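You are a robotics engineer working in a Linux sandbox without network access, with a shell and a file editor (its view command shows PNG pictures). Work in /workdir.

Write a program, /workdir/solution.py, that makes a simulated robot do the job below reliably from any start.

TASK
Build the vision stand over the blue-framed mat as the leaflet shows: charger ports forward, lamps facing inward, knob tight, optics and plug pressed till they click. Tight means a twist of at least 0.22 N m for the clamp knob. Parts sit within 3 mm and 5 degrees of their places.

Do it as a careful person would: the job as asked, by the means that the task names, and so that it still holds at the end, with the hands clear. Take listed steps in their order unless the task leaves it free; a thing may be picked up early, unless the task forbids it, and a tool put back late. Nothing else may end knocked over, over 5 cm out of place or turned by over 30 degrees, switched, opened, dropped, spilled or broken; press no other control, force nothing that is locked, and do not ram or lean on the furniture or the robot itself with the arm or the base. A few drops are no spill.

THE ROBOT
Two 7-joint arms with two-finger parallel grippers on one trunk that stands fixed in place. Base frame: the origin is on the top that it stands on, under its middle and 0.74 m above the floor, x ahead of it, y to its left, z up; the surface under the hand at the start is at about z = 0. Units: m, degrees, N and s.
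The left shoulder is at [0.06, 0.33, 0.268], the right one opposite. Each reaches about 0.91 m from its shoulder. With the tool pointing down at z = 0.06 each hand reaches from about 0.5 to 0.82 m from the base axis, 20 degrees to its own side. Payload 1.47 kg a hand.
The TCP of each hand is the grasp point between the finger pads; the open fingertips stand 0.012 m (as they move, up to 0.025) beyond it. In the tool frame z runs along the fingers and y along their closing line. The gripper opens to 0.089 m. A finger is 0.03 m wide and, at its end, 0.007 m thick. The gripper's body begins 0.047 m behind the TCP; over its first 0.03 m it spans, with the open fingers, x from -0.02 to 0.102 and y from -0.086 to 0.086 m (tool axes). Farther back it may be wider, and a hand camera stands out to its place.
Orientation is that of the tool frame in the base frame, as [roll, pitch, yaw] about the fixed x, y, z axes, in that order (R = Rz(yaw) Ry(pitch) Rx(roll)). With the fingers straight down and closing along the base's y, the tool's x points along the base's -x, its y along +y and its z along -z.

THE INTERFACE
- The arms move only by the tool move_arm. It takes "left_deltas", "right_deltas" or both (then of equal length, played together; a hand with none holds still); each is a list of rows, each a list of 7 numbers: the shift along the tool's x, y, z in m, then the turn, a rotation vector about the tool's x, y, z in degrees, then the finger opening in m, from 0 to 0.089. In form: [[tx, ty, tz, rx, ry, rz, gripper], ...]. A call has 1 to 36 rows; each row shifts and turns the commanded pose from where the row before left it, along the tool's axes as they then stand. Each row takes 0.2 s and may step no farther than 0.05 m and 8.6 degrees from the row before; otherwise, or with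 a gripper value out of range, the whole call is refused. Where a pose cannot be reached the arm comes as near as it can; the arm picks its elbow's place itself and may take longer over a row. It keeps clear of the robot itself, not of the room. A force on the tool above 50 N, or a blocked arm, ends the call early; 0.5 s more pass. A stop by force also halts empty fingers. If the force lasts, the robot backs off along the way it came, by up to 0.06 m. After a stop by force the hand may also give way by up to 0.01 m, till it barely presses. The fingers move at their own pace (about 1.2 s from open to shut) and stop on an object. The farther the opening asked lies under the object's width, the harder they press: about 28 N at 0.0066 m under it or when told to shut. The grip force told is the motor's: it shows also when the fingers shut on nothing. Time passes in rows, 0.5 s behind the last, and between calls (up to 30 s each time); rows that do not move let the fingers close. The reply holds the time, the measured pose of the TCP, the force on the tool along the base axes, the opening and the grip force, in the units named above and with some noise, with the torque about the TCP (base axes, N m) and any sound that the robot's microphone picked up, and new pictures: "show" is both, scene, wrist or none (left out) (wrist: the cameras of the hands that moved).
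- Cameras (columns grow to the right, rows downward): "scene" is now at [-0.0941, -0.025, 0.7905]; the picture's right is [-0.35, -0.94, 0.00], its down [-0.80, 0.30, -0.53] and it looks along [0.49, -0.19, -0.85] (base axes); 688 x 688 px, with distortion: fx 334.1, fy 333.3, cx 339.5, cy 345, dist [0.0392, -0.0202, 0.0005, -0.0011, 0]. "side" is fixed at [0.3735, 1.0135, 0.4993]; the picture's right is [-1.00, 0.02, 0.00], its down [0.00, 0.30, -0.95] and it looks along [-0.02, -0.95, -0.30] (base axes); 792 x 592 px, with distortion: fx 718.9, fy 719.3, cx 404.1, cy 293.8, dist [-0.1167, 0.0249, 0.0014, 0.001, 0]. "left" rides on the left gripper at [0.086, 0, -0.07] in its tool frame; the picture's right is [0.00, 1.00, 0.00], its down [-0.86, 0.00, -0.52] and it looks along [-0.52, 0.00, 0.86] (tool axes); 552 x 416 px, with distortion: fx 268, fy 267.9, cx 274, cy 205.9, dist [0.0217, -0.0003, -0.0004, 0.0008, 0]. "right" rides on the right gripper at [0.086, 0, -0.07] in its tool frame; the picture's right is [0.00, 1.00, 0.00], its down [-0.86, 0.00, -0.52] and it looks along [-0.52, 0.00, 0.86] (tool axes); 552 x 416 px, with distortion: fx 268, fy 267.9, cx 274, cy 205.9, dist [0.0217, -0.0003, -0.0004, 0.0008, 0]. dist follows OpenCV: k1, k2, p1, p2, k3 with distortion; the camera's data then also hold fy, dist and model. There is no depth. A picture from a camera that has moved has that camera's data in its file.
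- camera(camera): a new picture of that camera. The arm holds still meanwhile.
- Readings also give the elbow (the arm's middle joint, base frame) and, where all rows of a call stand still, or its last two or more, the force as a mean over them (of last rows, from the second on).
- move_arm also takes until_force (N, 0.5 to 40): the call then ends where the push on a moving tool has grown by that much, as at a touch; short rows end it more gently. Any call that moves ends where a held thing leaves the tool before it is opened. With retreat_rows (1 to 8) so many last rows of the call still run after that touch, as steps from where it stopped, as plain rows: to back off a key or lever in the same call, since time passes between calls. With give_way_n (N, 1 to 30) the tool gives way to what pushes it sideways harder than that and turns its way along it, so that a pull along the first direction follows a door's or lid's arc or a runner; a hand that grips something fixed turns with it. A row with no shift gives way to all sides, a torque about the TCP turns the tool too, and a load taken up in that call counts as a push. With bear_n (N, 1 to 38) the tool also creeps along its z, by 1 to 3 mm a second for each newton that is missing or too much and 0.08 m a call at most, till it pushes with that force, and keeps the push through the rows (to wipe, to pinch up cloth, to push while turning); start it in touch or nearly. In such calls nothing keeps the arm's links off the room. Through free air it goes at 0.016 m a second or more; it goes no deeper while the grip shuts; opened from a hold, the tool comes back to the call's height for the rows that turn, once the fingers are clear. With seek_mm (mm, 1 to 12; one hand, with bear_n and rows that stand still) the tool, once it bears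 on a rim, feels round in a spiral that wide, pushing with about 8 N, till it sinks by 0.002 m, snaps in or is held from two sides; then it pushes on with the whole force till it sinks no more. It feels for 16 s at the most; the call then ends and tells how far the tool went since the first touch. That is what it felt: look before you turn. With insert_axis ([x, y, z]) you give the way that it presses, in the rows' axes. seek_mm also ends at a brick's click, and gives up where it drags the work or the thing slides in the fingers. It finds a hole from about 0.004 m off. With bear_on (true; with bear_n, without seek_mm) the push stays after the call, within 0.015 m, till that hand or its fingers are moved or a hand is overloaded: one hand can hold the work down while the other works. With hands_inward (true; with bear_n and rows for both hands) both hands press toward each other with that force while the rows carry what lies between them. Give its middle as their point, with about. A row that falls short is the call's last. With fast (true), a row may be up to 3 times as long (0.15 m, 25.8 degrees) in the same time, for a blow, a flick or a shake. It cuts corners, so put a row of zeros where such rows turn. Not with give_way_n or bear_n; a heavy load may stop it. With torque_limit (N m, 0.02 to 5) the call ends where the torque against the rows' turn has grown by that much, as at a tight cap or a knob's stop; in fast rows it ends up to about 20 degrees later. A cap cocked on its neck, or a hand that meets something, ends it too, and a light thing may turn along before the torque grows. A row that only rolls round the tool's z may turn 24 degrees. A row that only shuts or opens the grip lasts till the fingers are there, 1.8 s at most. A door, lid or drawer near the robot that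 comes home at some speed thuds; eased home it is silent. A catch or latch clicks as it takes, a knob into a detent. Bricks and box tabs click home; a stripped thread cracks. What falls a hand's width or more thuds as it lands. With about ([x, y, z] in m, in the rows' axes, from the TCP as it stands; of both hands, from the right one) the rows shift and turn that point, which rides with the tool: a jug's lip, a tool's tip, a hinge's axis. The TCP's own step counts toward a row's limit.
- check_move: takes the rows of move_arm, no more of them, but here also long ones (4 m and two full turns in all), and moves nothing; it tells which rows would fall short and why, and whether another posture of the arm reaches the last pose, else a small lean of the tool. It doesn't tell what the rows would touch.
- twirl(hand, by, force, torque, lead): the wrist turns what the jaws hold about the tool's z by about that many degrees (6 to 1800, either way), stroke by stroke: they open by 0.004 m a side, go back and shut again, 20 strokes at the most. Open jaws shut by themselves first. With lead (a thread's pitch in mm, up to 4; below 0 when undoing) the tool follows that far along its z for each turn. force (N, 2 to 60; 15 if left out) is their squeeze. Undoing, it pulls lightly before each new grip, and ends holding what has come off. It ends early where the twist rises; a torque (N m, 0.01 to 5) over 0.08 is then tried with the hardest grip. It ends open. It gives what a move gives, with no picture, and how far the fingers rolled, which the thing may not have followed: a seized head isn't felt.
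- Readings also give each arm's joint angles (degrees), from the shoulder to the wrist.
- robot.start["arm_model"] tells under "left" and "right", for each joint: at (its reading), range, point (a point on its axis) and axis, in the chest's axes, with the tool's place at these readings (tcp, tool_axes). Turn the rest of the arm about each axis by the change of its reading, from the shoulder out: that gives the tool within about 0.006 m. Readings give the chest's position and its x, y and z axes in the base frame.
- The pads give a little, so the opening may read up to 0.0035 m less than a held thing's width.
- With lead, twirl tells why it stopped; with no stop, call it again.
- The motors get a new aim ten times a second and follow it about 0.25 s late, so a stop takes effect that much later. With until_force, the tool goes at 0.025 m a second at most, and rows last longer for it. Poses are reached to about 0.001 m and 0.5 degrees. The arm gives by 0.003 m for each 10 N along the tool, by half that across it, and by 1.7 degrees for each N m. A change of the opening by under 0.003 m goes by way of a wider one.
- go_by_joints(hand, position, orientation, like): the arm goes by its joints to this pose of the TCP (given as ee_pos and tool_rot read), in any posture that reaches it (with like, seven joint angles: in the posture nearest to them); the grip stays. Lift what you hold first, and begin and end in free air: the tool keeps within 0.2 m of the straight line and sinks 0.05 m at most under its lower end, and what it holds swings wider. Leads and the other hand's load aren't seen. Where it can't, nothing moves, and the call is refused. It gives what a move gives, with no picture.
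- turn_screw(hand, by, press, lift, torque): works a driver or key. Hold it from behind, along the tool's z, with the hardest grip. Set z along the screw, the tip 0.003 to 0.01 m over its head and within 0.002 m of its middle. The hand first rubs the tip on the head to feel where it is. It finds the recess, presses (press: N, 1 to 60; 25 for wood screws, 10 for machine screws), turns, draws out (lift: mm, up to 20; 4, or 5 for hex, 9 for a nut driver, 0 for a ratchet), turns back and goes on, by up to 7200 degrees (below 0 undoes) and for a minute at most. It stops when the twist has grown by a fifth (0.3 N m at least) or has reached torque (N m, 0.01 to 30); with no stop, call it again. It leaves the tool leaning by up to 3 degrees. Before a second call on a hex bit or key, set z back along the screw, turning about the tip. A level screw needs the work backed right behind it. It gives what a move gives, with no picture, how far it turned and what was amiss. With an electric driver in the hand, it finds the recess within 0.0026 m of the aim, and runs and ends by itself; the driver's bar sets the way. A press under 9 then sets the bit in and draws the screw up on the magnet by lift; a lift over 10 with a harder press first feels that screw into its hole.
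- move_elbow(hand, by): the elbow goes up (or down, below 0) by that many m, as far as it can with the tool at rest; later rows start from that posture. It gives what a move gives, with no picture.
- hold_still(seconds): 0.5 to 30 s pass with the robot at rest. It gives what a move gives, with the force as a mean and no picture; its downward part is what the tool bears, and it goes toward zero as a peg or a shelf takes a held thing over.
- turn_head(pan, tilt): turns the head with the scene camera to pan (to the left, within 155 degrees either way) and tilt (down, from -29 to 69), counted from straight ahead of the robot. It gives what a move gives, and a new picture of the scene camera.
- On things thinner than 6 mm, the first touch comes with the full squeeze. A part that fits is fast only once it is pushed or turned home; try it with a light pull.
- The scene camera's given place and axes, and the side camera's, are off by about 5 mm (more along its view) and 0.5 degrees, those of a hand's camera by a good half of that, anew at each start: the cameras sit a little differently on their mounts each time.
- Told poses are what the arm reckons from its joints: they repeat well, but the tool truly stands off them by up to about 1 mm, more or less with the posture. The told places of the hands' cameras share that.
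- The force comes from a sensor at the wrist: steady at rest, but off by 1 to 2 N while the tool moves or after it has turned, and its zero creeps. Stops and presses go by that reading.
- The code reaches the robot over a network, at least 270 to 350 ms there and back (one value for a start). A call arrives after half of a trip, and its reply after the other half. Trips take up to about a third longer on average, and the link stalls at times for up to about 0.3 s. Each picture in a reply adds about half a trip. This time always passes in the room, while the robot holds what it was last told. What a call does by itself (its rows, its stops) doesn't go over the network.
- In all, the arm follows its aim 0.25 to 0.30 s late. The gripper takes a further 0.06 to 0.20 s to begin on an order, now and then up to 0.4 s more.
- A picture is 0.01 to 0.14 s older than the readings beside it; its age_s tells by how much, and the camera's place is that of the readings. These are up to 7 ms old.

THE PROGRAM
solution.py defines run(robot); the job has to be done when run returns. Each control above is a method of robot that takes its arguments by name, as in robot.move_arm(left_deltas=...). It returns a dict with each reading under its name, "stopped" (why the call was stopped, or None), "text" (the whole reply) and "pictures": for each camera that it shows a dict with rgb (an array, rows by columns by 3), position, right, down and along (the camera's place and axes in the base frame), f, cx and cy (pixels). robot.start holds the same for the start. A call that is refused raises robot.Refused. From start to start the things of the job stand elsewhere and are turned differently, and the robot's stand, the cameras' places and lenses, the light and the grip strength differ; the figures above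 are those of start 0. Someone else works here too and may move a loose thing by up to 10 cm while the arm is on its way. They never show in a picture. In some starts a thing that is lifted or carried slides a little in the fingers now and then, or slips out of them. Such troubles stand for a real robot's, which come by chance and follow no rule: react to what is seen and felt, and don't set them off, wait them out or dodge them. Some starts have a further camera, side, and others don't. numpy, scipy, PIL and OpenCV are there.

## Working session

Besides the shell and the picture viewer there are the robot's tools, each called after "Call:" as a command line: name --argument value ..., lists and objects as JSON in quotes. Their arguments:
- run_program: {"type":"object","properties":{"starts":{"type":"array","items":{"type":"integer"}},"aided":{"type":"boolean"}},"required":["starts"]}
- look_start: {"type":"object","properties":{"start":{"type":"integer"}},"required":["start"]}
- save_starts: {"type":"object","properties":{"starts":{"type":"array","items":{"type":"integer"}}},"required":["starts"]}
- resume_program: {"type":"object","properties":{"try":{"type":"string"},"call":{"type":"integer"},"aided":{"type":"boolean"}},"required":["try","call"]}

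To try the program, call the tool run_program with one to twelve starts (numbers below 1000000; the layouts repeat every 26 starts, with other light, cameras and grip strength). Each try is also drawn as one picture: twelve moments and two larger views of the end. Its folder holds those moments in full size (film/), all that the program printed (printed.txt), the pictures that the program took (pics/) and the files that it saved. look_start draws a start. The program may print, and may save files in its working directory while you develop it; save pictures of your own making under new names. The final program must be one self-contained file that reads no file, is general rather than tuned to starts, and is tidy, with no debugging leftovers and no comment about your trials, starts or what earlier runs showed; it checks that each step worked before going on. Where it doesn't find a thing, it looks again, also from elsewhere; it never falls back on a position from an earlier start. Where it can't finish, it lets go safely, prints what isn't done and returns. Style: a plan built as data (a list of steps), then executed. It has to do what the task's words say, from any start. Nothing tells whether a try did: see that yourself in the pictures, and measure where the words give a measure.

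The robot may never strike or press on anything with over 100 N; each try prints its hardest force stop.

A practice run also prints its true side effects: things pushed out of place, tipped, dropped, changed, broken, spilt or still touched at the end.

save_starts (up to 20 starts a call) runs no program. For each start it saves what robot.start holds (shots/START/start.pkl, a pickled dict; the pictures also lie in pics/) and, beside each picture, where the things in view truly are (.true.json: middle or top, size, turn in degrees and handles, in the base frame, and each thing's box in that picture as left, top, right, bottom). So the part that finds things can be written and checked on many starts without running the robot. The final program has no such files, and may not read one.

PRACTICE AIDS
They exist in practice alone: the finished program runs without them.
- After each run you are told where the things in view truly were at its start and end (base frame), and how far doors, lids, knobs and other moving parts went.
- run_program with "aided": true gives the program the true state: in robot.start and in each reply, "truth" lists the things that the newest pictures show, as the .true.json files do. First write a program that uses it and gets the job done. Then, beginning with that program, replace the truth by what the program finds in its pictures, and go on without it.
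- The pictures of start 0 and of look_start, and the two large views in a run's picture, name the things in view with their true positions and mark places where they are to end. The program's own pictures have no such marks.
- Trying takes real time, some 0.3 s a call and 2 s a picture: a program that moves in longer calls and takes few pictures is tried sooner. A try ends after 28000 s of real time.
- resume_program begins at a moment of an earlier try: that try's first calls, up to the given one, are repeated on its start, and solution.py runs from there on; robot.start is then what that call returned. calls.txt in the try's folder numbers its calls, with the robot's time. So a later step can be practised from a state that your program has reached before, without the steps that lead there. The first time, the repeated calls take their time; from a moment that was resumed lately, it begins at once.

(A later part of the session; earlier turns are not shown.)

View /workdir/pics/a.png

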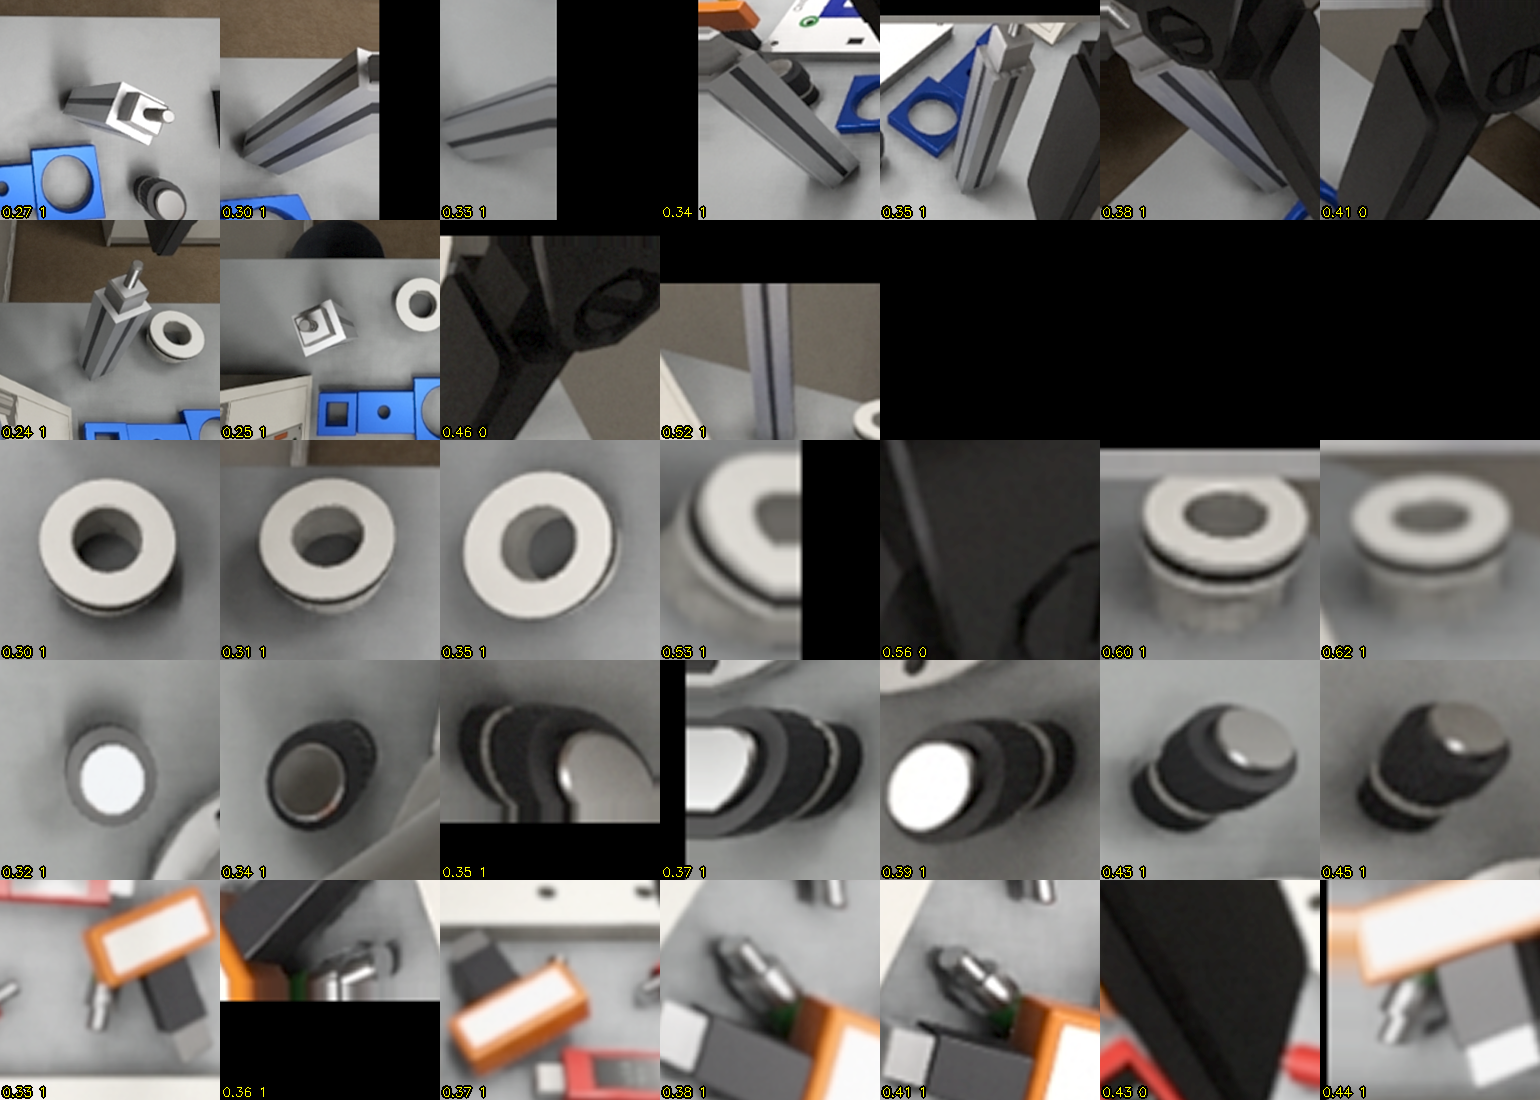

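```bash
cd /workdir && ls && wc -l src/*.py dev/*.py && cat mk.sh && cat src/00_geom.py src/10_kin.py src/20_shape.py src/30_robot.py
```

```text
__pycache__
dev
lay.py
mk.sh
pics
runs
shots
solution.py
src
start0
   77 src/00_geom.py
  100 src/10_kin.py
  198 src/20_shape.py
   71 src/30_robot.py
   28 src/35_parts.py
   60 src/36_kit.py
  200 src/40_picture.py
  109 src/45_search.py
   83 src/46_find.py
  257 src/50_motion.py
   94 src/60_bench.py
   30 dev/base0.py
   13 dev/e1.py
   18 dev/e10.py
   24 dev/e2.py
   29 dev/e3.py
   12 dev/e4.py
    7 dev/e5.py
   31 dev/e6.py
   21 dev/e7.py
   14 dev/e8.py
   37 dev/e9.py
    1 dev/h0.py
   82 dev/h1.py
   15 dev/kin0.py
   10 dev/mont.py
   23 dev/pic0.py
   41 dev/spy.py
   23 dev/t_cal.py
    9 dev/t_col.py
   12 dev/t_cu.py
   12 dev/t_find.py
   14 dev/t_fing.py
    5 dev/t_leaf.py
   28 dev/t_m.py
   20 dev/t_meas.py
   16 dev/t_pl.py
   15 dev/t_plate.py
   21 dev/t_ref.py
   20 dev/t_sph.py
   26 dev/x0.py
 1906 total
#!/bin/bash
cd /workdir; cat src/*.py "$@" > solution.py; python3 -m py_compile solution.py; date
import itertools
from dataclasses import dataclass, field
from functools import cache, cached_property

import cv2
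import numpy as np
from scipy import ndimage
from scipy.spatial import cKDTree
from scipy.spatial.transform import Rotation

MM = 1e-3
EX, EY, EZ = np.eye(3)


# ---------------------------------------------------------------- geometry
# A pose is a 4 x 4 matrix. Lengths are in metres and angles in degrees.

def pose(position=(0, 0, 0), rotation=None):
    T = np.eye(4)
    T[:3, 3] = position
    if rotation is not None:
        T[:3, :3] = rotation
    return T


def shift(x=0.0, y=0.0, z=0.0):
    return pose((x, y, z))


def turn(axis, angle):
    return pose(rotation=cv2.Rodrigues(np.radians(angle) * np.asarray(axis, float))[0])


def inverse(T):
    return pose(-T[:3, :3].T @ T[:3, 3], T[:3, :3].T)


def apply(T, points):
    return np.asarray(points) @ T[:3, :3].T + T[:3, 3]


def unit(v):
    return v / np.maximum(np.linalg.norm(v, axis=-1, keepdims=True), 1e-12)


def nudge(step):
    """The pose for a small step: a shift, then a rotation vector in radians."""
    return pose(step[:3], cv2.Rodrigues(np.asarray(step[3:6], float))[0])


def step_of(T):
    return np.r_[T[:3, 3], Rotation.from_matrix(T[:3, :3]).as_rotvec()]


def apart(A, B):
    """Distance and angle between two poses."""
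    step = step_of(inverse(A) @ B)
    return np.linalg.norm(step[:3]), np.degrees(np.linalg.norm(step[3:]))


def angle_between(a, b):
    return np.degrees(np.arccos(np.clip(unit(a) @ unit(b), -1, 1)))


def heading(v):
    return np.degrees(np.arctan2(v[1], v[0]))


def wrap(angle):
    return (angle + 180) % 360 - 180


def lattice(low, high, cell):
    """Points at z = 0 on a square grid between two corners."""
    return np.mgrid[low[0]:high[0]:cell, low[1]:high[1]:cell, 0:1].reshape(3, -1).T


# ---------------------------------------------------------------- kinematics

def spin(axis, radians):
    """Rotation matrices about the y or z axis for an array of angles."""
    c, s = np.cos(radians), np.sin(radians)
    i, j = {'y': (2, 0), 'z': (0, 1)}[axis]
    R = np.zeros(np.shape(radians) + (3, 3))
    R[..., 3 - i - j, 3 - i - j] = 1
    R[..., i, i], R[..., j, j], R[..., j, i], R[..., i, j] = c, c, s, -s
    return R


def transposed(R):
    return np.swapaxes(R, -1, -2)


class Chain:
    """One arm's joints, which turn about z, y, z, y, z, y, z when it stands straight up."""

    def __init__(self, model, chest):
        T, points, axes = np.eye(4), [], []
        for point, axis, at in zip(np.array(model['point']), np.array(model['axis']), model['at']):
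            points.append(apply(T, point))
            axes.append(T[:3, :3] @ axis)
            T = T @ pose(point) @ turn(unit(axis), -at) @ pose(-point)
        self.shoulder = points[0] + chest
        self.upper = (points[3] - points[0]) * [1, 0, 1]
        self.fore = (points[5] - points[3]) * [1, 0, 1]
        self.hand = (apply(T, model['tcp']) - points[5]) * [1, 0, 1]
        self.tool = np.round(T[:3, :3] @ np.array(model['tool_axes']).T)
        self.sign = np.sign(np.sum(axes, axis=1))
        self.low, self.high = np.array(model['range']).T

    def frames(self, q):
        """Origins (n, 7, 3) and axes (n, 7, 3, 3) of the links; the last is the tool."""
        q = np.radians(np.atleast_2d(q) * self.sign)
        R, axes = np.eye(3), []
        for i, name in enumerate('zyzyzyz'):
            R = R @ spin(name, q[:, i])
            axes.append(R)
        axes[6] = R @ self.tool
        shoulder = np.broadcast_to(self.shoulder, (len(q), 3))
        elbow = shoulder + axes[2] @ self.upper
        wrist = elbow + axes[3] @ self.fore
        tcp = wrist + axes[5] @ self.hand
        return np.stack([shoulder] * 3 + [elbow, wrist, wrist, tcp], 1), np.stack(axes, 1)

    def forward(self, q):
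        origins, axes = self.frames(q)
        return pose(origins[0, 6], axes[0, 6])

    def postures(self, T, step=5.0, margin=1.0):
        """All joint angles (n, 7) that put the tool at T, sampled along the last joint."""
        q7 = np.radians(np.arange(-175 + step / 2, 175, step))
        R6 = T[:3, :3] @ self.tool.T @ spin('z', -q7)
        reach = T[:3, 3] - R6 @ self.hand - self.shoulder
        a, b = np.linalg.norm(self.upper), np.linalg.norm(self.fore)
        bend = (np.sum(reach ** 2, 1) - a * a - b * b) / (2 * a * b)
        q4 = (np.arccos(np.clip(bend, -1, 1)) + np.arctan2(*self.upper[::2])
              - np.arctan2(*self.fore[::2]))
        at4 = spin('y', -q4) @ self.upper + self.fore
        at6 = np.einsum('nji,nj->ni', R6, reach)
        sine = -at6[:, 1] / np.where(abs(at4[:, 0]) < 1e-9, 1e-9, at4[:, 0])
        ok = np.flatnonzero((abs(bend) < 0.995) & (abs(sine) < 1))
        q5 = np.r_[np.arcsin(sine[ok]), np.pi - np.arcsin(sine[ok])]
        q4, q7, R6, at4, at6 = (v[np.r_[ok, ok]] for v in (q4, q7, R6, at4, at6))
        q6 = np.arctan2(at4[:, 0] * np.cos(q5), at4[:, 2]) - np.arctan2(at6[:, 0], at6[:, 2])
        R3 = R6 @ spin('y', -q6) @ spin('z', -q5) @ spin('y', -q4)
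        q1 = np.arctan2(R3[:, 1, 2], R3[:, 0, 2])
        q2 = np.arccos(np.clip(R3[:, 2, 2], -1, 1))
        q3 = np.arctan2(R3[:, 2, 1], -R3[:, 2, 0])
        q = np.r_[np.c_[q1, q2, q3, q4, q5, q6, q7],
                  np.c_[q1 + np.pi, -q2, q3 + np.pi, q4, q5, q6, q7]]
        q = wrap(np.degrees(q)) * self.sign
        q[:, 3] %= 360
        return q[np.all((q > self.low + margin) & (q < self.high - margin), 1)]

    def follow(self, q, T):
        """The joints after the tool has gone to T with the least joint motion, or None."""
        q = np.array(q, float)
        for _ in range(40):
            origins, axes = self.frames(q)
            origins, axes = origins[0], axes[0]
            error = np.r_[T[:3, 3] - origins[6], 0.3 * cv2.Rodrigues(T[:3, :3] @ axes[6].T)[0][:, 0]]
            size = np.linalg.norm(error)
            if size < 2e-4:
                return q
            about = axes[np.arange(7), :, [2, 1, 2, 1, 2, 1, 2]] * self.sign[:, None]
            J = np.c_[np.cross(about, origins[6] - origins), 0.3 * about].T
            error *= min(1, 0.03 / size)
            for _ in range(2):
                change = np.degrees(J.T @ np.linalg.solve(J @ J.T + 1e-5 * np.eye(6), error))
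                blocked = (q + change < self.low + 0.5) | (q + change > self.high - 0.5)
                if not blocked.any():
                    break
                J[:, blocked] = 0
            q = np.clip(q + change, self.low + 0.5, self.high - 0.5)
        return None


# ---------------------------------------------------------------- shapes

class Prism:
    """An upright prism on a rounded rectangle, given in mm. One without a colour is a hole."""

    def __init__(self, size, bottom, top, colour=None, at=(0, 0), corner=0.0):
        self.half = np.array(size) * MM / 2
        self.bottom, self.top = bottom * MM, top * MM
        self.colour = colour
        self.at = np.array(at) * MM
        self.corner = corner * MM

    def distance(self, x, y, z):
        """Signed distance from the surface, below zero inside."""
        dx = abs(x - self.at[0]) - (self.half[0] - self.corner)
        dy = abs(y - self.at[1]) - (self.half[1] - self.corner)
        side = self.join(dx, dy) - self.corner
        return self.join(side, np.maximum(self.bottom - z, z - self.top))

    @staticmethod
    def join(a, b):
        return np.sqrt(np.maximum(a, 0) ** 2 + np.maximum(b, 0) ** 2) + np.minimum(np.maximum(a, b), 0)

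    def corners(self):
        """For each corner, counterclockwise: the middle of its rounding and the normals beside it."""
        normals = [EX, EY, -EX, -EY, EX]
        return [(np.r_[self.at + (a + b)[:2] * (self.half - self.corner), 0], a, b)
                for a, b in itertools.pairwise(normals)]

    def outline(self, spacing):
        """Points round the section at z = 0, and their normals."""
        points, normals, corners = [], [], self.corners()
        for (middle, a, b), (following, _, _) in zip(corners, corners[1:] + corners[:1]):
            arc = spaced(0, np.pi / 2, self.corner * np.pi / 2, spacing)[:, None]
            line = spaced(0, 1, np.linalg.norm(following - middle), spacing)[:, None]
            normals += [a * np.cos(arc) + b * np.sin(arc), b + 0 * line]
            points += [middle + 0 * arc, middle + (following - middle) * line]
        normals = np.vstack(normals)
        return np.vstack(points) + self.corner * normals, normals

    def heights(self, spacing):
        return spaced(self.bottom, self.top, self.top - self.bottom, spacing)

    def surface(self, spacing):
        """Points on all faces, and their normals."""
        ring, outward = self.outline(spacing)
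        grid = np.array(list(itertools.product(*(spaced(-h, h, 2 * h, spacing) for h in self.half))))
        grid = grid + self.at
        cap = np.c_[grid, 0 * grid[:, 0]][self.distance(*grid.T, (self.bottom + self.top) / 2) < 0]
        faces = [(ring + z * EZ, outward) for z in self.heights(spacing)]
        faces += [(cap + self.top * EZ, EZ + 0 * cap), (cap + self.bottom * EZ, -EZ + 0 * cap)]
        return map(np.vstack, zip(*faces))

    def creases(self, spacing):
        """Points on the sharp edges, and the normals of the two faces that meet there."""
        ring, outward = self.outline(spacing)
        side = 1 if self.colour else -1
        edges = [(ring + z * EZ, side * outward, cap + 0 * ring)
                 for z, cap in ((self.top, EZ), (self.bottom, -EZ))]
        if not self.corner:
            up = self.heights(spacing)[:, None] * EZ
            edges += [(middle + up, side * a + 0 * up, side * b + 0 * up)
                      for middle, a, b in self.corners()]
        return map(np.vstack, zip(*edges))

    def flanks(self, eye, spacing):
        """Points where lines of sight graze the rounded corners, and their normals."""
        found = [(np.zeros((0, 3)), np.zeros((0, 3)))]
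        up = self.heights(spacing)[:, None] * EZ
        for middle, a, b in self.corners():
            way = (eye - middle)[:2]
            if np.hypot(*way) > self.corner:
                for side in (1, -1):
                    angle = np.arctan2(way[1], way[0]) + side * np.arccos(self.corner / np.hypot(*way))
                    normal = np.array([np.cos(angle), np.sin(angle), 0])
                    if normal @ a > 0 and normal @ b >= 0:
                        found.append((middle + self.corner * normal + up, normal + 0 * up))
        return map(np.vstack, zip(*found))


def rod(diameter, bottom, top, colour=None, at=(0, 0)):
    return Prism((diameter, diameter), bottom, top, colour, at, diameter / 2)


def spaced(first, last, length, spacing):
    """The middles of the equal pieces, no longer than spacing, that a stretch is cut into."""
    count = int(np.ceil(length / spacing - 1e-6))
    return first + (last - first) * (np.arange(count) + 0.5) / max(count, 1)


class Shape:
    """A body made by adding prisms and cutting holes, in the order given."""

    def __init__(self, *prisms, spacing=2.0):
        self.prisms = prisms
        self.spacing = spacing * MM
        solid = [p for p in prisms if p.colour]
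        self.low = np.min([np.r_[p.at - p.half, p.bottom] for p in solid], 0)
        self.high = np.max([np.r_[p.at + p.half, p.top] for p in solid], 0)
        self.middle = (self.low + self.high) / 2
        self.radius = np.linalg.norm(self.high - self.low) / 2

    def distance(self, points):
        x, y, z = np.ascontiguousarray(np.moveaxis(points, -1, 0))
        nearest = np.inf
        for prism in self.prisms:
            d = prism.distance(x, y, z)
            nearest = np.minimum(nearest, d) if prism.colour else np.maximum(nearest, -d)
        return nearest

    @cached_property
    def skin(self):
        """Points on the outside, their normals and their colours."""
        pieces = []
        for prism in self.prisms:
            points, normals = prism.surface(self.spacing)
            normals = normals if prism.colour else -normals
            bare = ((self.distance(points + 2e-5 * normals) > 0)
                    & (self.distance(points - 2e-5 * normals) < 0))
            pieces.append((points[bare], normals[bare], np.full(bare.sum(), prism.colour or 'any')))
        return tuple(map(np.concatenate, zip(*pieces)))

    @cached_property
    def creases(self):
        """Points on the outside edges, the normals of both faces, and the colours."""
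        pieces = []
        for prism in self.prisms:
            points, a, b = prism.creases(self.spacing)
            bare = ((self.distance(points + 2e-5 * (a + b)) > 0)
                    | (self.distance(points + 2e-5 * (a - b)) > 0))
            bare &= self.distance(points - 2e-5 * (a + b)) < 0
            pieces.append((points[bare], a[bare], b[bare], np.full(bare.sum(), prism.colour or 'any')))
        return tuple(map(np.concatenate, zip(*pieces)))

    @cached_property
    def cloud(self):
        """Points all over the outside, for clearance checks."""
        return np.r_[thinned(self.skin[0], 4 * MM), thinned(self.creases[0], 3 * MM)]

    def edges(self, eye):
        """The edges seen from a point: points, tangents, and which of them bound a face."""
        points, a, b, _ = self.creases
        sees_a, sees_b = (np.sum((eye - points) * n, 1) > 0 for n in (a, b))
        seen = sees_a | sees_b
        pieces = [(points[seen], np.cross(a, b)[seen], (sees_a != sees_b)[seen])]
        for prism in self.prisms:
            if prism.colour and prism.corner and prism.top - prism.bottom > MM:
                points, _ = prism.flanks(eye, self.spacing)
                pieces.append((points, EZ + 0 * points, np.ones(len(points), bool)))
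        points, tangents, bounding = map(np.concatenate, zip(*pieces))
        seen = ~self.hides(points, eye)
        return points[seen], tangents[seen], bounding[seen]

    def hides(self, points, eye, margin=-0.1 * MM):
        """Which of the points this body, grown by the margin, hides from the eye."""
        way = eye - points + 1e-12
        ends = (np.array([self.low - margin, self.high + margin])[:, None] - points) / way
        first, last = np.maximum(ends.min(0).max(1), 0), np.minimum(ends.max(0).min(1), 1)
        hidden = last > first
        if hidden.any():
            along = first[hidden, None] + (last - first)[hidden, None] * np.linspace(0.1, 1, 20) ** 1.5
            samples = points[hidden, None] + along[..., None] * way[hidden, None]
            hidden[hidden] = self.distance(samples).min(1) < margin
        return hidden


def thinned(points, cell):
    """One point for each cube of that size."""
    return points[np.unique(np.round(points / cell), axis=0, return_index=True)[1]]


@dataclass(eq=False)
class Body:
    """A shape at a pose."""
    shape: Shape
    T: np.ndarray

    @property
    def middle(self):
        return apply(self.T, self.shape.middle)

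    @property
    def cloud(self):
        return apply(self.T, self.shape.cloud)

    def distance(self, points):
        return self.shape.distance(apply(inverse(self.T), points))

    def hides(self, points, eye, margin=-0.1 * MM):
        back = inverse(self.T)
        return self.shape.hides(apply(back, points), apply(back, eye), margin)

    def beside(self, bodies, reach):
        """Those of the other bodies that may come within that reach of this one."""
        return [body for body in bodies
                if body is not self and body.distance(self.middle[None])[0] < self.shape.radius + reach]


# ---------------------------------------------------------------- the robot's own shape

OPEN = 0.089
DOWN = pose(rotation=np.diag([-1.0, 1.0, -1.0]))
HAND_CAMERA = shift(0.086, 0, -0.0695) @ turn(EY, -31.16) @ turn(EZ, 90)
PAD_WIDTH, PAD_LENGTH, PAD_THICKNESS = 30.5, 41, 7

# Capsules along the arm: link, both ends in that link's axes, radius; mm.
LIMBS = [
    (0, (0, 0, -230), (0, 0, 0), 50), (0, (0, 0, 0), (0, 65, 0), 46),
    (1, (0, 68, 0), (0, 68, 105), 44), (1, (0, 68, 105), (0, 0, 105), 44),
    (1, (0, 0, 105), (0, 0, 215), 44),
    (2, (0, 0, 215), (52, 0, 293), 43), (2, (52, 0, 293), (52, -62, 293), 42),
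    (3, (0, -66, 0), (-78, -66, 60), 40), (3, (-78, -66, 60), (-78, 0, 60), 40),
    (3, (-78, 0, 60), (-78, 0, 185), 40),
    (4, (0, 0, -157), (0, -52, -85), 31), (4, (0, -52, -85), (0, -50, 0), 35),
    (5, (0, -30, 0), (0, 0, 0), 38), (5, (0, 0, 0), (-76, 0, 0), 38),
    (5, (-76, 0, -12), (-76, 0, 90), 40),
    (6, (2, -16, -125), (5, -24, -70), 34), (6, (2, 16, -125), (5, 24, -70), 34),
    (6, (-35, 0, -110), (-35, 0, -90), 21), (6, (55, 0, -108), (91, 0, -83), 20),
]
MAST_POLE = ((-15, 0, 90), (-160, 0, 740), 25)
HEAD = ((-160, 0, 740), (-130, 0, 800), 90)
MAST_FOOT = Shape(rod(104, 0, 40, 'any', (-16, 0)), Prism((80, 68), 40, 72, 'any', (-16, 0)),
                  Prism((190, 54), 72, 92, 'any', (-23, 0)), spacing=4)
ARM_FOOT = Shape(rod(128, 0, 12, 'any'), rod(100, 12, 170, 'any'),
                 Prism((60, 56), 12, 50, 'any', (-70, 0)), spacing=4)


def beads(first, last, radius):
    """A capsule given in mm, as spheres (n, 4)."""
    count = 1 + int(np.ceil(np.linalg.norm(np.subtract(last, first)) / (0.8 * radius)))
    return np.linspace((*first, radius), (*last, radius), count) * MM


MAST_BEADS = np.r_[beads(*MAST_POLE), beads(*HEAD)]
LIMB_BEADS = np.vstack([beads(*limb[1:]) for limb in LIMBS])
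LIMB_LINKS = np.concatenate([[limb[0]] * len(beads(*limb[1:])) for limb in LIMBS])


def tip_reach(width):
    """How far the fingertips stand beyond the TCP; they swing forward as they close."""
    link, inset = 55 * MM, 9 * MM
    ahead = np.sqrt(link ** 2 - (np.array([width, OPEN]) / 2 - inset) ** 2)
    return 12 * MM + ahead[0] - ahead[1]


def finger_prisms(width):
    """Both pads, then the fingers' backs and their links, in the tool's axes."""
    half, tip = width / MM / 2, tip_reach(width) / MM
    # Width, from and to how far behind the tip, from and to how far out of the pad's face.
    pieces = [(PAD_WIDTH, 0, PAD_LENGTH, 0, PAD_THICKNESS), (18, 10, 42, 6, 14), (26, 40, 54, 0, 20),
              (28, 50, 62, -10, 28), (14, 58, 70, 5, 36), (14, 66, 92, 10, 48 - half / 7)]
    return [Prism((across, outer - inner), tip - back, tip - front, 'dark',
                  (0, side * (half + (inner + outer) / 2)))
            for across, front, back, inner, outer in pieces for side in (1, -1)]


@cache
def fingers_shape(width):
    return Shape(*finger_prisms(width))


@cache
def gripper_shape(width):
    return Shape(*finger_prisms(width),
                 Prism((54, 108), -85, -46, 'any', (6, 0), 12), Prism((74, 104), -155, -85, 'any', corner=20),
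                 Prism((28, 32), -122, -79, 'any', (-37, 0)), Prism((38, 30), -102, -63, 'any', (91, 0)),
                 Prism((40, 14), -128, -88, 'any', (56, 0)), spacing=5)
```

```bash
cd /workdir && cat src/35_parts.py src/36_kit.py src/40_picture.py
```

```text
# ---------------------------------------------------------------- the kit

DECK = 16 * MM
PEG_HOLES = {'dark': (62, -62), 'yellow': (62, 62), 'green': (-62, -62), 'red': (-62, 62)}
PLATE = Shape(
    Prism((239.6, 219.6), -16, -0.5, 'grey', (25, 0), 5),
    Prism((112, 112), -0.2, 0, 'blue'), Prism((68, 68), -0.2, 0),
    *(rod(20.8, -0.2, 0, colour, at) for colour, at in PEG_HOLES.items()),
    Prism((17.2, 11.2), -13, -0.5, at=(0, 93)), Prism((17.2, 11.2), -13, -0.5, at=(0, -93)),
    Prism((47.6, 53.6), -0.5, 41.5, 'dark', (113, 0)), Prism((31, 31), -0.5, 40, at=(113, 0)),
    Prism((34, 34), 39.5, 41.5, at=(113, 0)),
    rod(6, -0.5, 4.5, 'any', (18, 0)), rod(6, -0.5, 4.5, 'any', (-18, 0)), spacing=3)

# The furniture of the workplace, in the base plate's frame: x away from the robot, origin on the mat.
LEAFLET = Shape(Prism((300, 424), -3, 0, 'any'), spacing=4)
RACK = Shape(Prism((240, 88), 0, 14, 'any', corner=5), spacing=4)
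FURNITURE = [
    (RACK, shift(-0.005, 0.19, -DECK)),
    (LEAFLET, shift(0.208, 0, -DECK) @ turn(EY, -58) @ shift(0.15)),
    (Shape(Prism((60, 400), 0, 130, 'any'), spacing=8), shift(0.335, 0, -DECK)),
    (Shape(Prism((130, 300), 0, 60, 'any', (-120, 50)), Prism((180, 400), 0, 70, 'any'),
           Prism((130, 360), 0, 180, 'any', (20, 20)), Prism((80, 360), 0, 320, 'any', (50, 20)), spacing=8),
     shift(0.3, 0.59, -DECK)),
]
WALL = shift(0.41)
TABLE_LOW, TABLE_HIGH = np.array([-0.39, -0.335]), np.array([0.39, 0.48])


@dataclass(eq=False)
class Kind:
    """A kind of part. Its shape stands on z = 0, turned as it is in the finished stand."""
    name: str
    colour: str
    sides: int  # In how many turns about its upright axis it is the same; 0 if it is round.
    shape: Shape

    @cached_property
    def patch(self):
        """The middle and the size of what shows the kind's colour."""
        points, normals, colours = self.shape.skin
        points = points[(colours == self.colour) & (normals[:, 2] > -0.5)]
        return points.mean(0), np.ptp(points, axis=0)

    def attitudes(self, tilts):
        """Rotations that cover the ways in which the part can lie at these tilts."""
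        step = 15 if self.shape.radius > 0.035 else 30
        period = 360 // self.sides if self.sides else 1
        return np.array([turn(EZ, yaw) @ turn(EY, tilt) @ turn(EZ, roll) for tilt in tilts
                         for yaw in range(0, 360 if tilt % 180 else period, step)
                         for roll in range(0, period if tilt % 180 else 1, 30)])


PEGS = {colour: Kind(f'{name} peg', colour, 0, Shape(rod(8, 0, 12, 'grey'), rod(16, 12, 29.5, colour), spacing=1.5))
        for name, colour in zip(('black', 'yellow', 'green', 'red'), PEG_HOLES)}
NEST = Kind('part nest', 'dark', 2, Shape(
    Prism((62, 60), 0, 16, 'dark'), Prism((53, 55), 8, 16), rod(8.2, 0, 8, at=(18, 0)), rod(8.2, 0, 8, at=(-18, 0))))
CHARGER = Kind('charger', 'white', 1, Shape(
    Prism((50, 52), 0, 4, 'any', corner=7), Prism((50, 52), 4, 26.5, 'blue', corner=7),
    Prism((50, 52), 26.5, 30, 'white', corner=7)))
LAMP = Kind('side lamp', 'orange', 1, Shape(
    Prism((16, 10), 0, 12, 'any'), Prism((20, 14), 12, 40.3, 'dark', corner=1),
    Prism((54, 15.8), 40.3, 63.7, 'orange', corner=1.5), Prism((47, 0.4), 43.7, 60.3, 'grey', (0, 8.1))))
COLUMN = Kind('column', 'dark', 4, Shape(
    Prism((30, 30), 0, 129.7, 'grey'), Prism((30.2, 6), 2, 128, 'dark'), Prism((6, 30.2), 2, 128, 'dark'),
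    Prism((20, 20), 129.7, 146.5, 'grey'), rod(7.6, 146.5, 168.5, 'any')))
BOOM = Kind('camera arm', 'blue', 1, Shape(
    Prism((65.4, 65.4), 0, 11.2, 'blue', (-113, 0)), Prism((61, 39.2), 0, 11.2, 'blue', (-50, 0)),
    Prism((39.4, 39.4), 0, 18.2, 'blue'), rod(51.6, 0, 11.2, at=(-113, 0)), rod(12.4, 0, 11.2, at=(-48, 0)),
    Prism((21.8, 21.8), 0, 18.2)))
COLLAR = Kind('clamp collar', 'brass', 0, Shape(rod(26, 0, 10, 'brass'), rod(9.2, 0, 10), rod(12.6, 9, 10), spacing=1.5))
KNOB = Kind('clamp knob', 'red', 0, Shape(rod(28, 0, 5, 'red'), rod(34, 5, 22, 'red'), rod(8.6, 0, 22), spacing=1.5))
PIN = Kind('purple pin', 'purple', 0, Shape(
    rod(12, 0, 16, 'brass'), rod(17, 16, 24, 'purple'), rod(17, 24, 29, 'brass'), rod(17, 29, 37.5, 'purple'),
    spacing=1.5))
RING = Kind('ring light', 'white', 0, Shape(
    rod(50, 0, 15.5, 'grey'), rod(58, 15.5, 18.5, 'grey'), rod(58, 18.5, 24, 'dark'), rod(58, 24, 27, 'white'),
    rod(31, 0, 27)))
LENS = Kind('lens', 'dark', 0, Shape(
    rod(30, 0, 12, 'dark'), rod(30, 12, 14.5, 'grey'), rod(30, 14.5, 22, 'dark'), rod(36, 22, 36, 'dark'),
    rod(25, 36, 41.7, 'grey')))
CAMERA = Kind('camera', 'yellow', 0, Shape(
    rod(44, 0, 6, 'dark'), rod(44, 6, 14, 'yellow'), rod(44, 14, 18, 'dark'), rod(44, 18, 37, 'yellow'),
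    rod(11.5, 25, 37), rod(26, 0, 6)))
PLUG = Kind('radio plug', 'green', 0, Shape(
    rod(10, 0, 9, 'grey'), rod(16, 9, 19, 'grey'), rod(14, 19, 33, 'green'), rod(10.4, 33, 35, 'green'), spacing=1.5))
KIT = [*PEGS.values(), NEST, CHARGER, LAMP, LAMP, COLUMN, BOOM, COLLAR, KNOB, PIN, RING, LENS, CAMERA, PLUG]


# ---------------------------------------------------------------- pictures

HUES = {'red': (-12, 7), 'orange': (13, 28), 'brass': (31, 47), 'yellow': (39, 58),
        'green': (105, 145), 'blue': (210, 245), 'purple': (260, 290)}
COLOURS = [*HUES, 'dark', 'white', 'grey']
GAMMA = 2.2


def ramp(value, zero, one):
    return np.clip((value - zero) / (one - zero), 0, 1)


def camera_pose(data):
    axes = np.array([data['right'], data['down'], data['along']]).T
    return pose(data['position'], Rotation.from_matrix(axes).as_matrix())


@dataclass(eq=False)
class Mount:
    """How far a camera truly sits from its told place, in its own axes."""
    error: np.ndarray = field(default_factory=pose)


class Picture:
    """An undistorted picture, with its camera and the pieces of the robot that may block it."""

    def __init__(self, data, mount, spheres=np.zeros((0, 4)), fingers=None):
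        self.K = np.array([[data['f'], 0, data['cx']], [0, data.get('fy', data['f']), data['cy']], [0, 0, 1]])
        self.size = data['rgb'].shape[1::-1]
        lookup = cv2.initUndistortRectifyMap(self.K, np.array(data.get('dist', [0] * 5), float), None,
                                             self.K, self.size, cv2.CV_32FC1)
        self.rgb = cv2.remap(np.asarray(data['rgb'], np.uint8), *lookup, cv2.INTER_CUBIC,
                             borderMode=cv2.BORDER_REPLICATE)
        self.told = camera_pose(data)
        self.mount, self.spheres, self.fingers = mount, spheres, fingers

    @property
    def T(self):
        return self.told @ self.mount.error

    @property
    def eye(self):
        return self.T[:3, 3]

    def project(self, points, T=np.eye(4)):
        """Pixels of points that are given in the frame T."""
        seen = apply(inverse(self.T) @ T, points) @ self.K.T
        return seen[..., :2] / np.maximum(seen[..., 2:], 1e-6)

    def rays(self, pixels):
        return unit(np.insert(pixels, 2, 1.0, -1) @ np.linalg.inv(self.K).T) @ self.T[:3, :3].T

    def within(self, pixels, border=3):
        return np.all((pixels > border) & (pixels < np.array(self.size) - 1 - border), -1)

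    def pixel_size(self, point):
        return np.linalg.norm(point - self.eye) / self.K[0, 0]

    @staticmethod
    def sample(image, pixels):
        """The image's values at an array (rows, columns, 2) of pixels."""
        return cv2.remap(image, np.clip(pixels, -9, 9999).astype(np.float32), None, cv2.INTER_LINEAR)

    @cached_property
    def open_view(self):
        """1 where no piece of the robot is in the way, else 0."""
        cell = 4
        pixels = np.stack(np.meshgrid(*(np.arange(0, n, cell) + 1.5 for n in self.size)), -1)
        rays = self.rays(pixels.reshape(-1, 2))
        way, radius = self.spheres[:, :3] - self.eye, self.spheres[:, 3] + 2 * MM
        ahead = rays @ way.T
        blocked = np.any((ahead > 0) & (np.sum(way ** 2, 1) - ahead ** 2 < radius ** 2), 1)
        if self.fingers:
            blocked |= self.fingers.hides(self.eye + 0.2 * rays, self.eye, 1.5 * MM)
        clear = (~blocked).reshape(pixels.shape[:2]).astype(np.uint8)
        return cv2.resize(clear, None, fx=cell, fy=cell, interpolation=cv2.INTER_NEAREST)

    def shows(self, points, bodies=()):
        """Which of the points lie in the picture, hidden neither by the robot nor by the bodies."""
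        pixels = self.project(points)
        seen = self.within(pixels)
        columns, rows = pixels[seen].astype(int).T
        seen[seen] = self.open_view[rows, columns] > 0
        for body in bodies:
            if seen.any():
                seen[seen] = ~body.hides(points[seen], self.eye, -0.7 * MM)
        return seen

    @cached_property
    def smooth(self):
        return cv2.GaussianBlur(self.rgb.astype(np.float32), (0, 0), 0.7)

    @cached_property
    def light(self):
        """The picture in linear light, in which a blurred edge keeps its place."""
        return cv2.GaussianBlur((self.rgb / np.float32(255)) ** GAMMA, (0, 0), 0.6)

    @cached_property
    def colours(self):
        """For each of COLOURS, how well each pixel matches it, from 0 to 1."""
        value = self.smooth.max(2)
        plain = (np.ptp(self.smooth, axis=2) < 0.2 * value) & (value > 50) & (value < 240) & (self.open_view > 0)
        sample = self.smooth[plain][::7] if plain.sum() > 500 else np.full((1, 3), 150.0)
        rgb = (self.smooth / np.median(sample / sample.mean(1, keepdims=True), 0)).astype(np.float32)
        value = rgb.max(2)
        hue = cv2.cvtColor(rgb, cv2.COLOR_RGB2HSV)[..., 0]
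        vivid = ramp(np.ptp(rgb, axis=2) / (value + 20), 0.18, 0.34)
        maps = [vivid * ramp(abs(wrap(hue - (a + b) / 2)) - (b - a) / 2, 4, 0) for a, b in HUES.values()]
        window = 2 * int(0.04 * self.K[0, 0] * max(-self.T[2, 2], 0.6) / max(self.eye[2], 0.1)) + 1
        usual = cv2.medianBlur(np.where(plain, value, np.median(sample)).clip(1, 255).astype(np.uint8), 101)
        filled, shaved = (cv2.morphologyEx(value, operation, np.ones((window, window), np.uint8)) + 1
                          for operation in (cv2.MORPH_CLOSE, cv2.MORPH_OPEN))
        dark = ramp(value / np.minimum(usual, filled), 0.68, 0.5)
        white = ramp(value / np.maximum(usual, shaved), 1.08, 1.22)
        maps += [(1 - vivid) * share for share in (dark, white, 1 - 0.8 * dark)]
        return np.array(maps, np.float16)

    def nearest_edges(self, pixels, normals, reach):
        """Search along each normal: how many pixels off the best edge is, and its contrast."""
        steps = np.arange(-reach - 1.5, reach + 1.51, 0.5)
        line = pixels[:, None] + steps[:, None] * normals[:, None]
        along = (normals @ [[0, 1], [-1, 0]])[:, None]
        profile = sum(self.sample(self.light, line + k * along) for k in (-1, 0, 1)) / 3
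        slope = np.linalg.norm(profile[:, 4:] - profile[:, :-4], axis=2)
        before, here, after = slope[:, :-2], slope[:, 1:-1], slope[:, 2:]
        steps = steps[3:-3]
        shown = profile ** (1 / GAMMA)
        contrast = np.linalg.norm(shown[:, 5:-1] - shown[:, 1:-5], axis=2) / (shown[:, 3:-3].max(2) + 0.1)
        merit = np.sqrt(contrast) * np.exp(-0.7 * (steps / reach) ** 2) * (here >= before) * (here > after)
        best = np.arange(len(pixels)), merit.argmax(1)
        bend = np.minimum(before[best] - 2 * here[best] + after[best], -1e-9)
        offset = steps[best[1]] + np.clip(0.25 * (before[best] - after[best]) / bend, -0.25, 0.25)
        return offset, contrast[best] * (merit[best] > 0)


# ---------------------------------------------------------------- fitting shapes to edges

class Match:
    """A body's edge points, paired with the nearest edges in one picture."""

    def __init__(self, body, picture, reach, others=(), masked=True):
        points, tangents, bounding = body.shape.edges(apply(inverse(body.T), picture.eye))
        pixels = picture.project(points, body.T)
        along = picture.project(points + MM * tangents, body.T) - pixels
        seen = picture.shows(apply(body.T, points), others) if masked else picture.within(pixels)
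        self.picture, self.points, self.bounding = picture, points[seen], bounding[seen]
        self.share = seen.mean() if len(seen) else 0.0
        self.normals = unit(along[seen]) @ [[0, -1], [1, 0]]
        self.length = np.minimum(np.linalg.norm(along[seen], axis=1) * body.shape.spacing / MM, 4) / 4
        self.offset = self.contrast = np.zeros(0)
        if seen.any():
            self.offset, self.contrast = picture.nearest_edges(pixels[seen], self.normals, reach)
        self.targets = pixels[seen] + self.offset[:, None] * self.normals
        self.weights = self.length * ramp(self.contrast, 0.05, 0.35) * np.where(self.bounding, 1, 0.5)

    def misses(self, T):
        """By how many pixels each point misses its edge if the body stands at T."""
        return np.sum((self.picture.project(self.points, T) - self.targets) * self.normals, 1)


def solve(misses, weights, start, spread, tolerance):
    """Robust least squares, with each unknown drawn toward zero within its spread."""
    x, spread = np.array(start, float), np.array(spread, float)
    first = misses(x)
    J = np.array([(misses(x + 1e-5 * way) - first) / 1e-5 for way in np.eye(len(x))]).T
    change = np.zeros(len(x))
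    for _ in range(8):
        w = weights / (1 + ((first + J @ change) / tolerance) ** 2) ** 2
        change = -np.linalg.solve(J.T * w @ J + np.diag(spread ** -2), J.T * w @ first + x / spread ** 2)
    return x + change


def fit(body, pictures, spread, others=(), reaches=(5, 3, 2, 2), axes=np.eye(3)):
    """The body, moved so that its edges meet those in the pictures.

    The spread tells how far it may go: mm along, then degrees about, each of the axes.
    """
    spread = np.r_[np.array(spread[:3]) * MM, np.radians(spread[3:])] + 1e-9
    pivot = pose(body.middle, axes)
    local = inverse(pivot) @ body.T
    x = np.zeros(6)
    for reach in reaches:
        moved = Body(body.shape, pivot @ nudge(x) @ local)
        matches = [Match(moved, picture, reach, others) for picture in pictures]
        x = solve(lambda x: np.concatenate([m.misses(pivot @ nudge(x) @ local) for m in matches]),
                  np.concatenate([m.weights for m in matches]), x, spread, 0.6 * reach)
    return Body(body.shape, pivot @ nudge(x) @ local)


def edge_support(body, pictures, others=()):
    """The share of the body's outline along which the pictures show an edge."""
    found = total = 0.0
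    for picture in pictures:
        match = Match(body, picture, 2, others)
        length = match.length * match.bounding
        found += length @ (ramp(abs(match.offset), 1.8, 0.9) * ramp(match.contrast, 0.06, 0.2))
        total += length.sum()
    return found / (total + 1)
```

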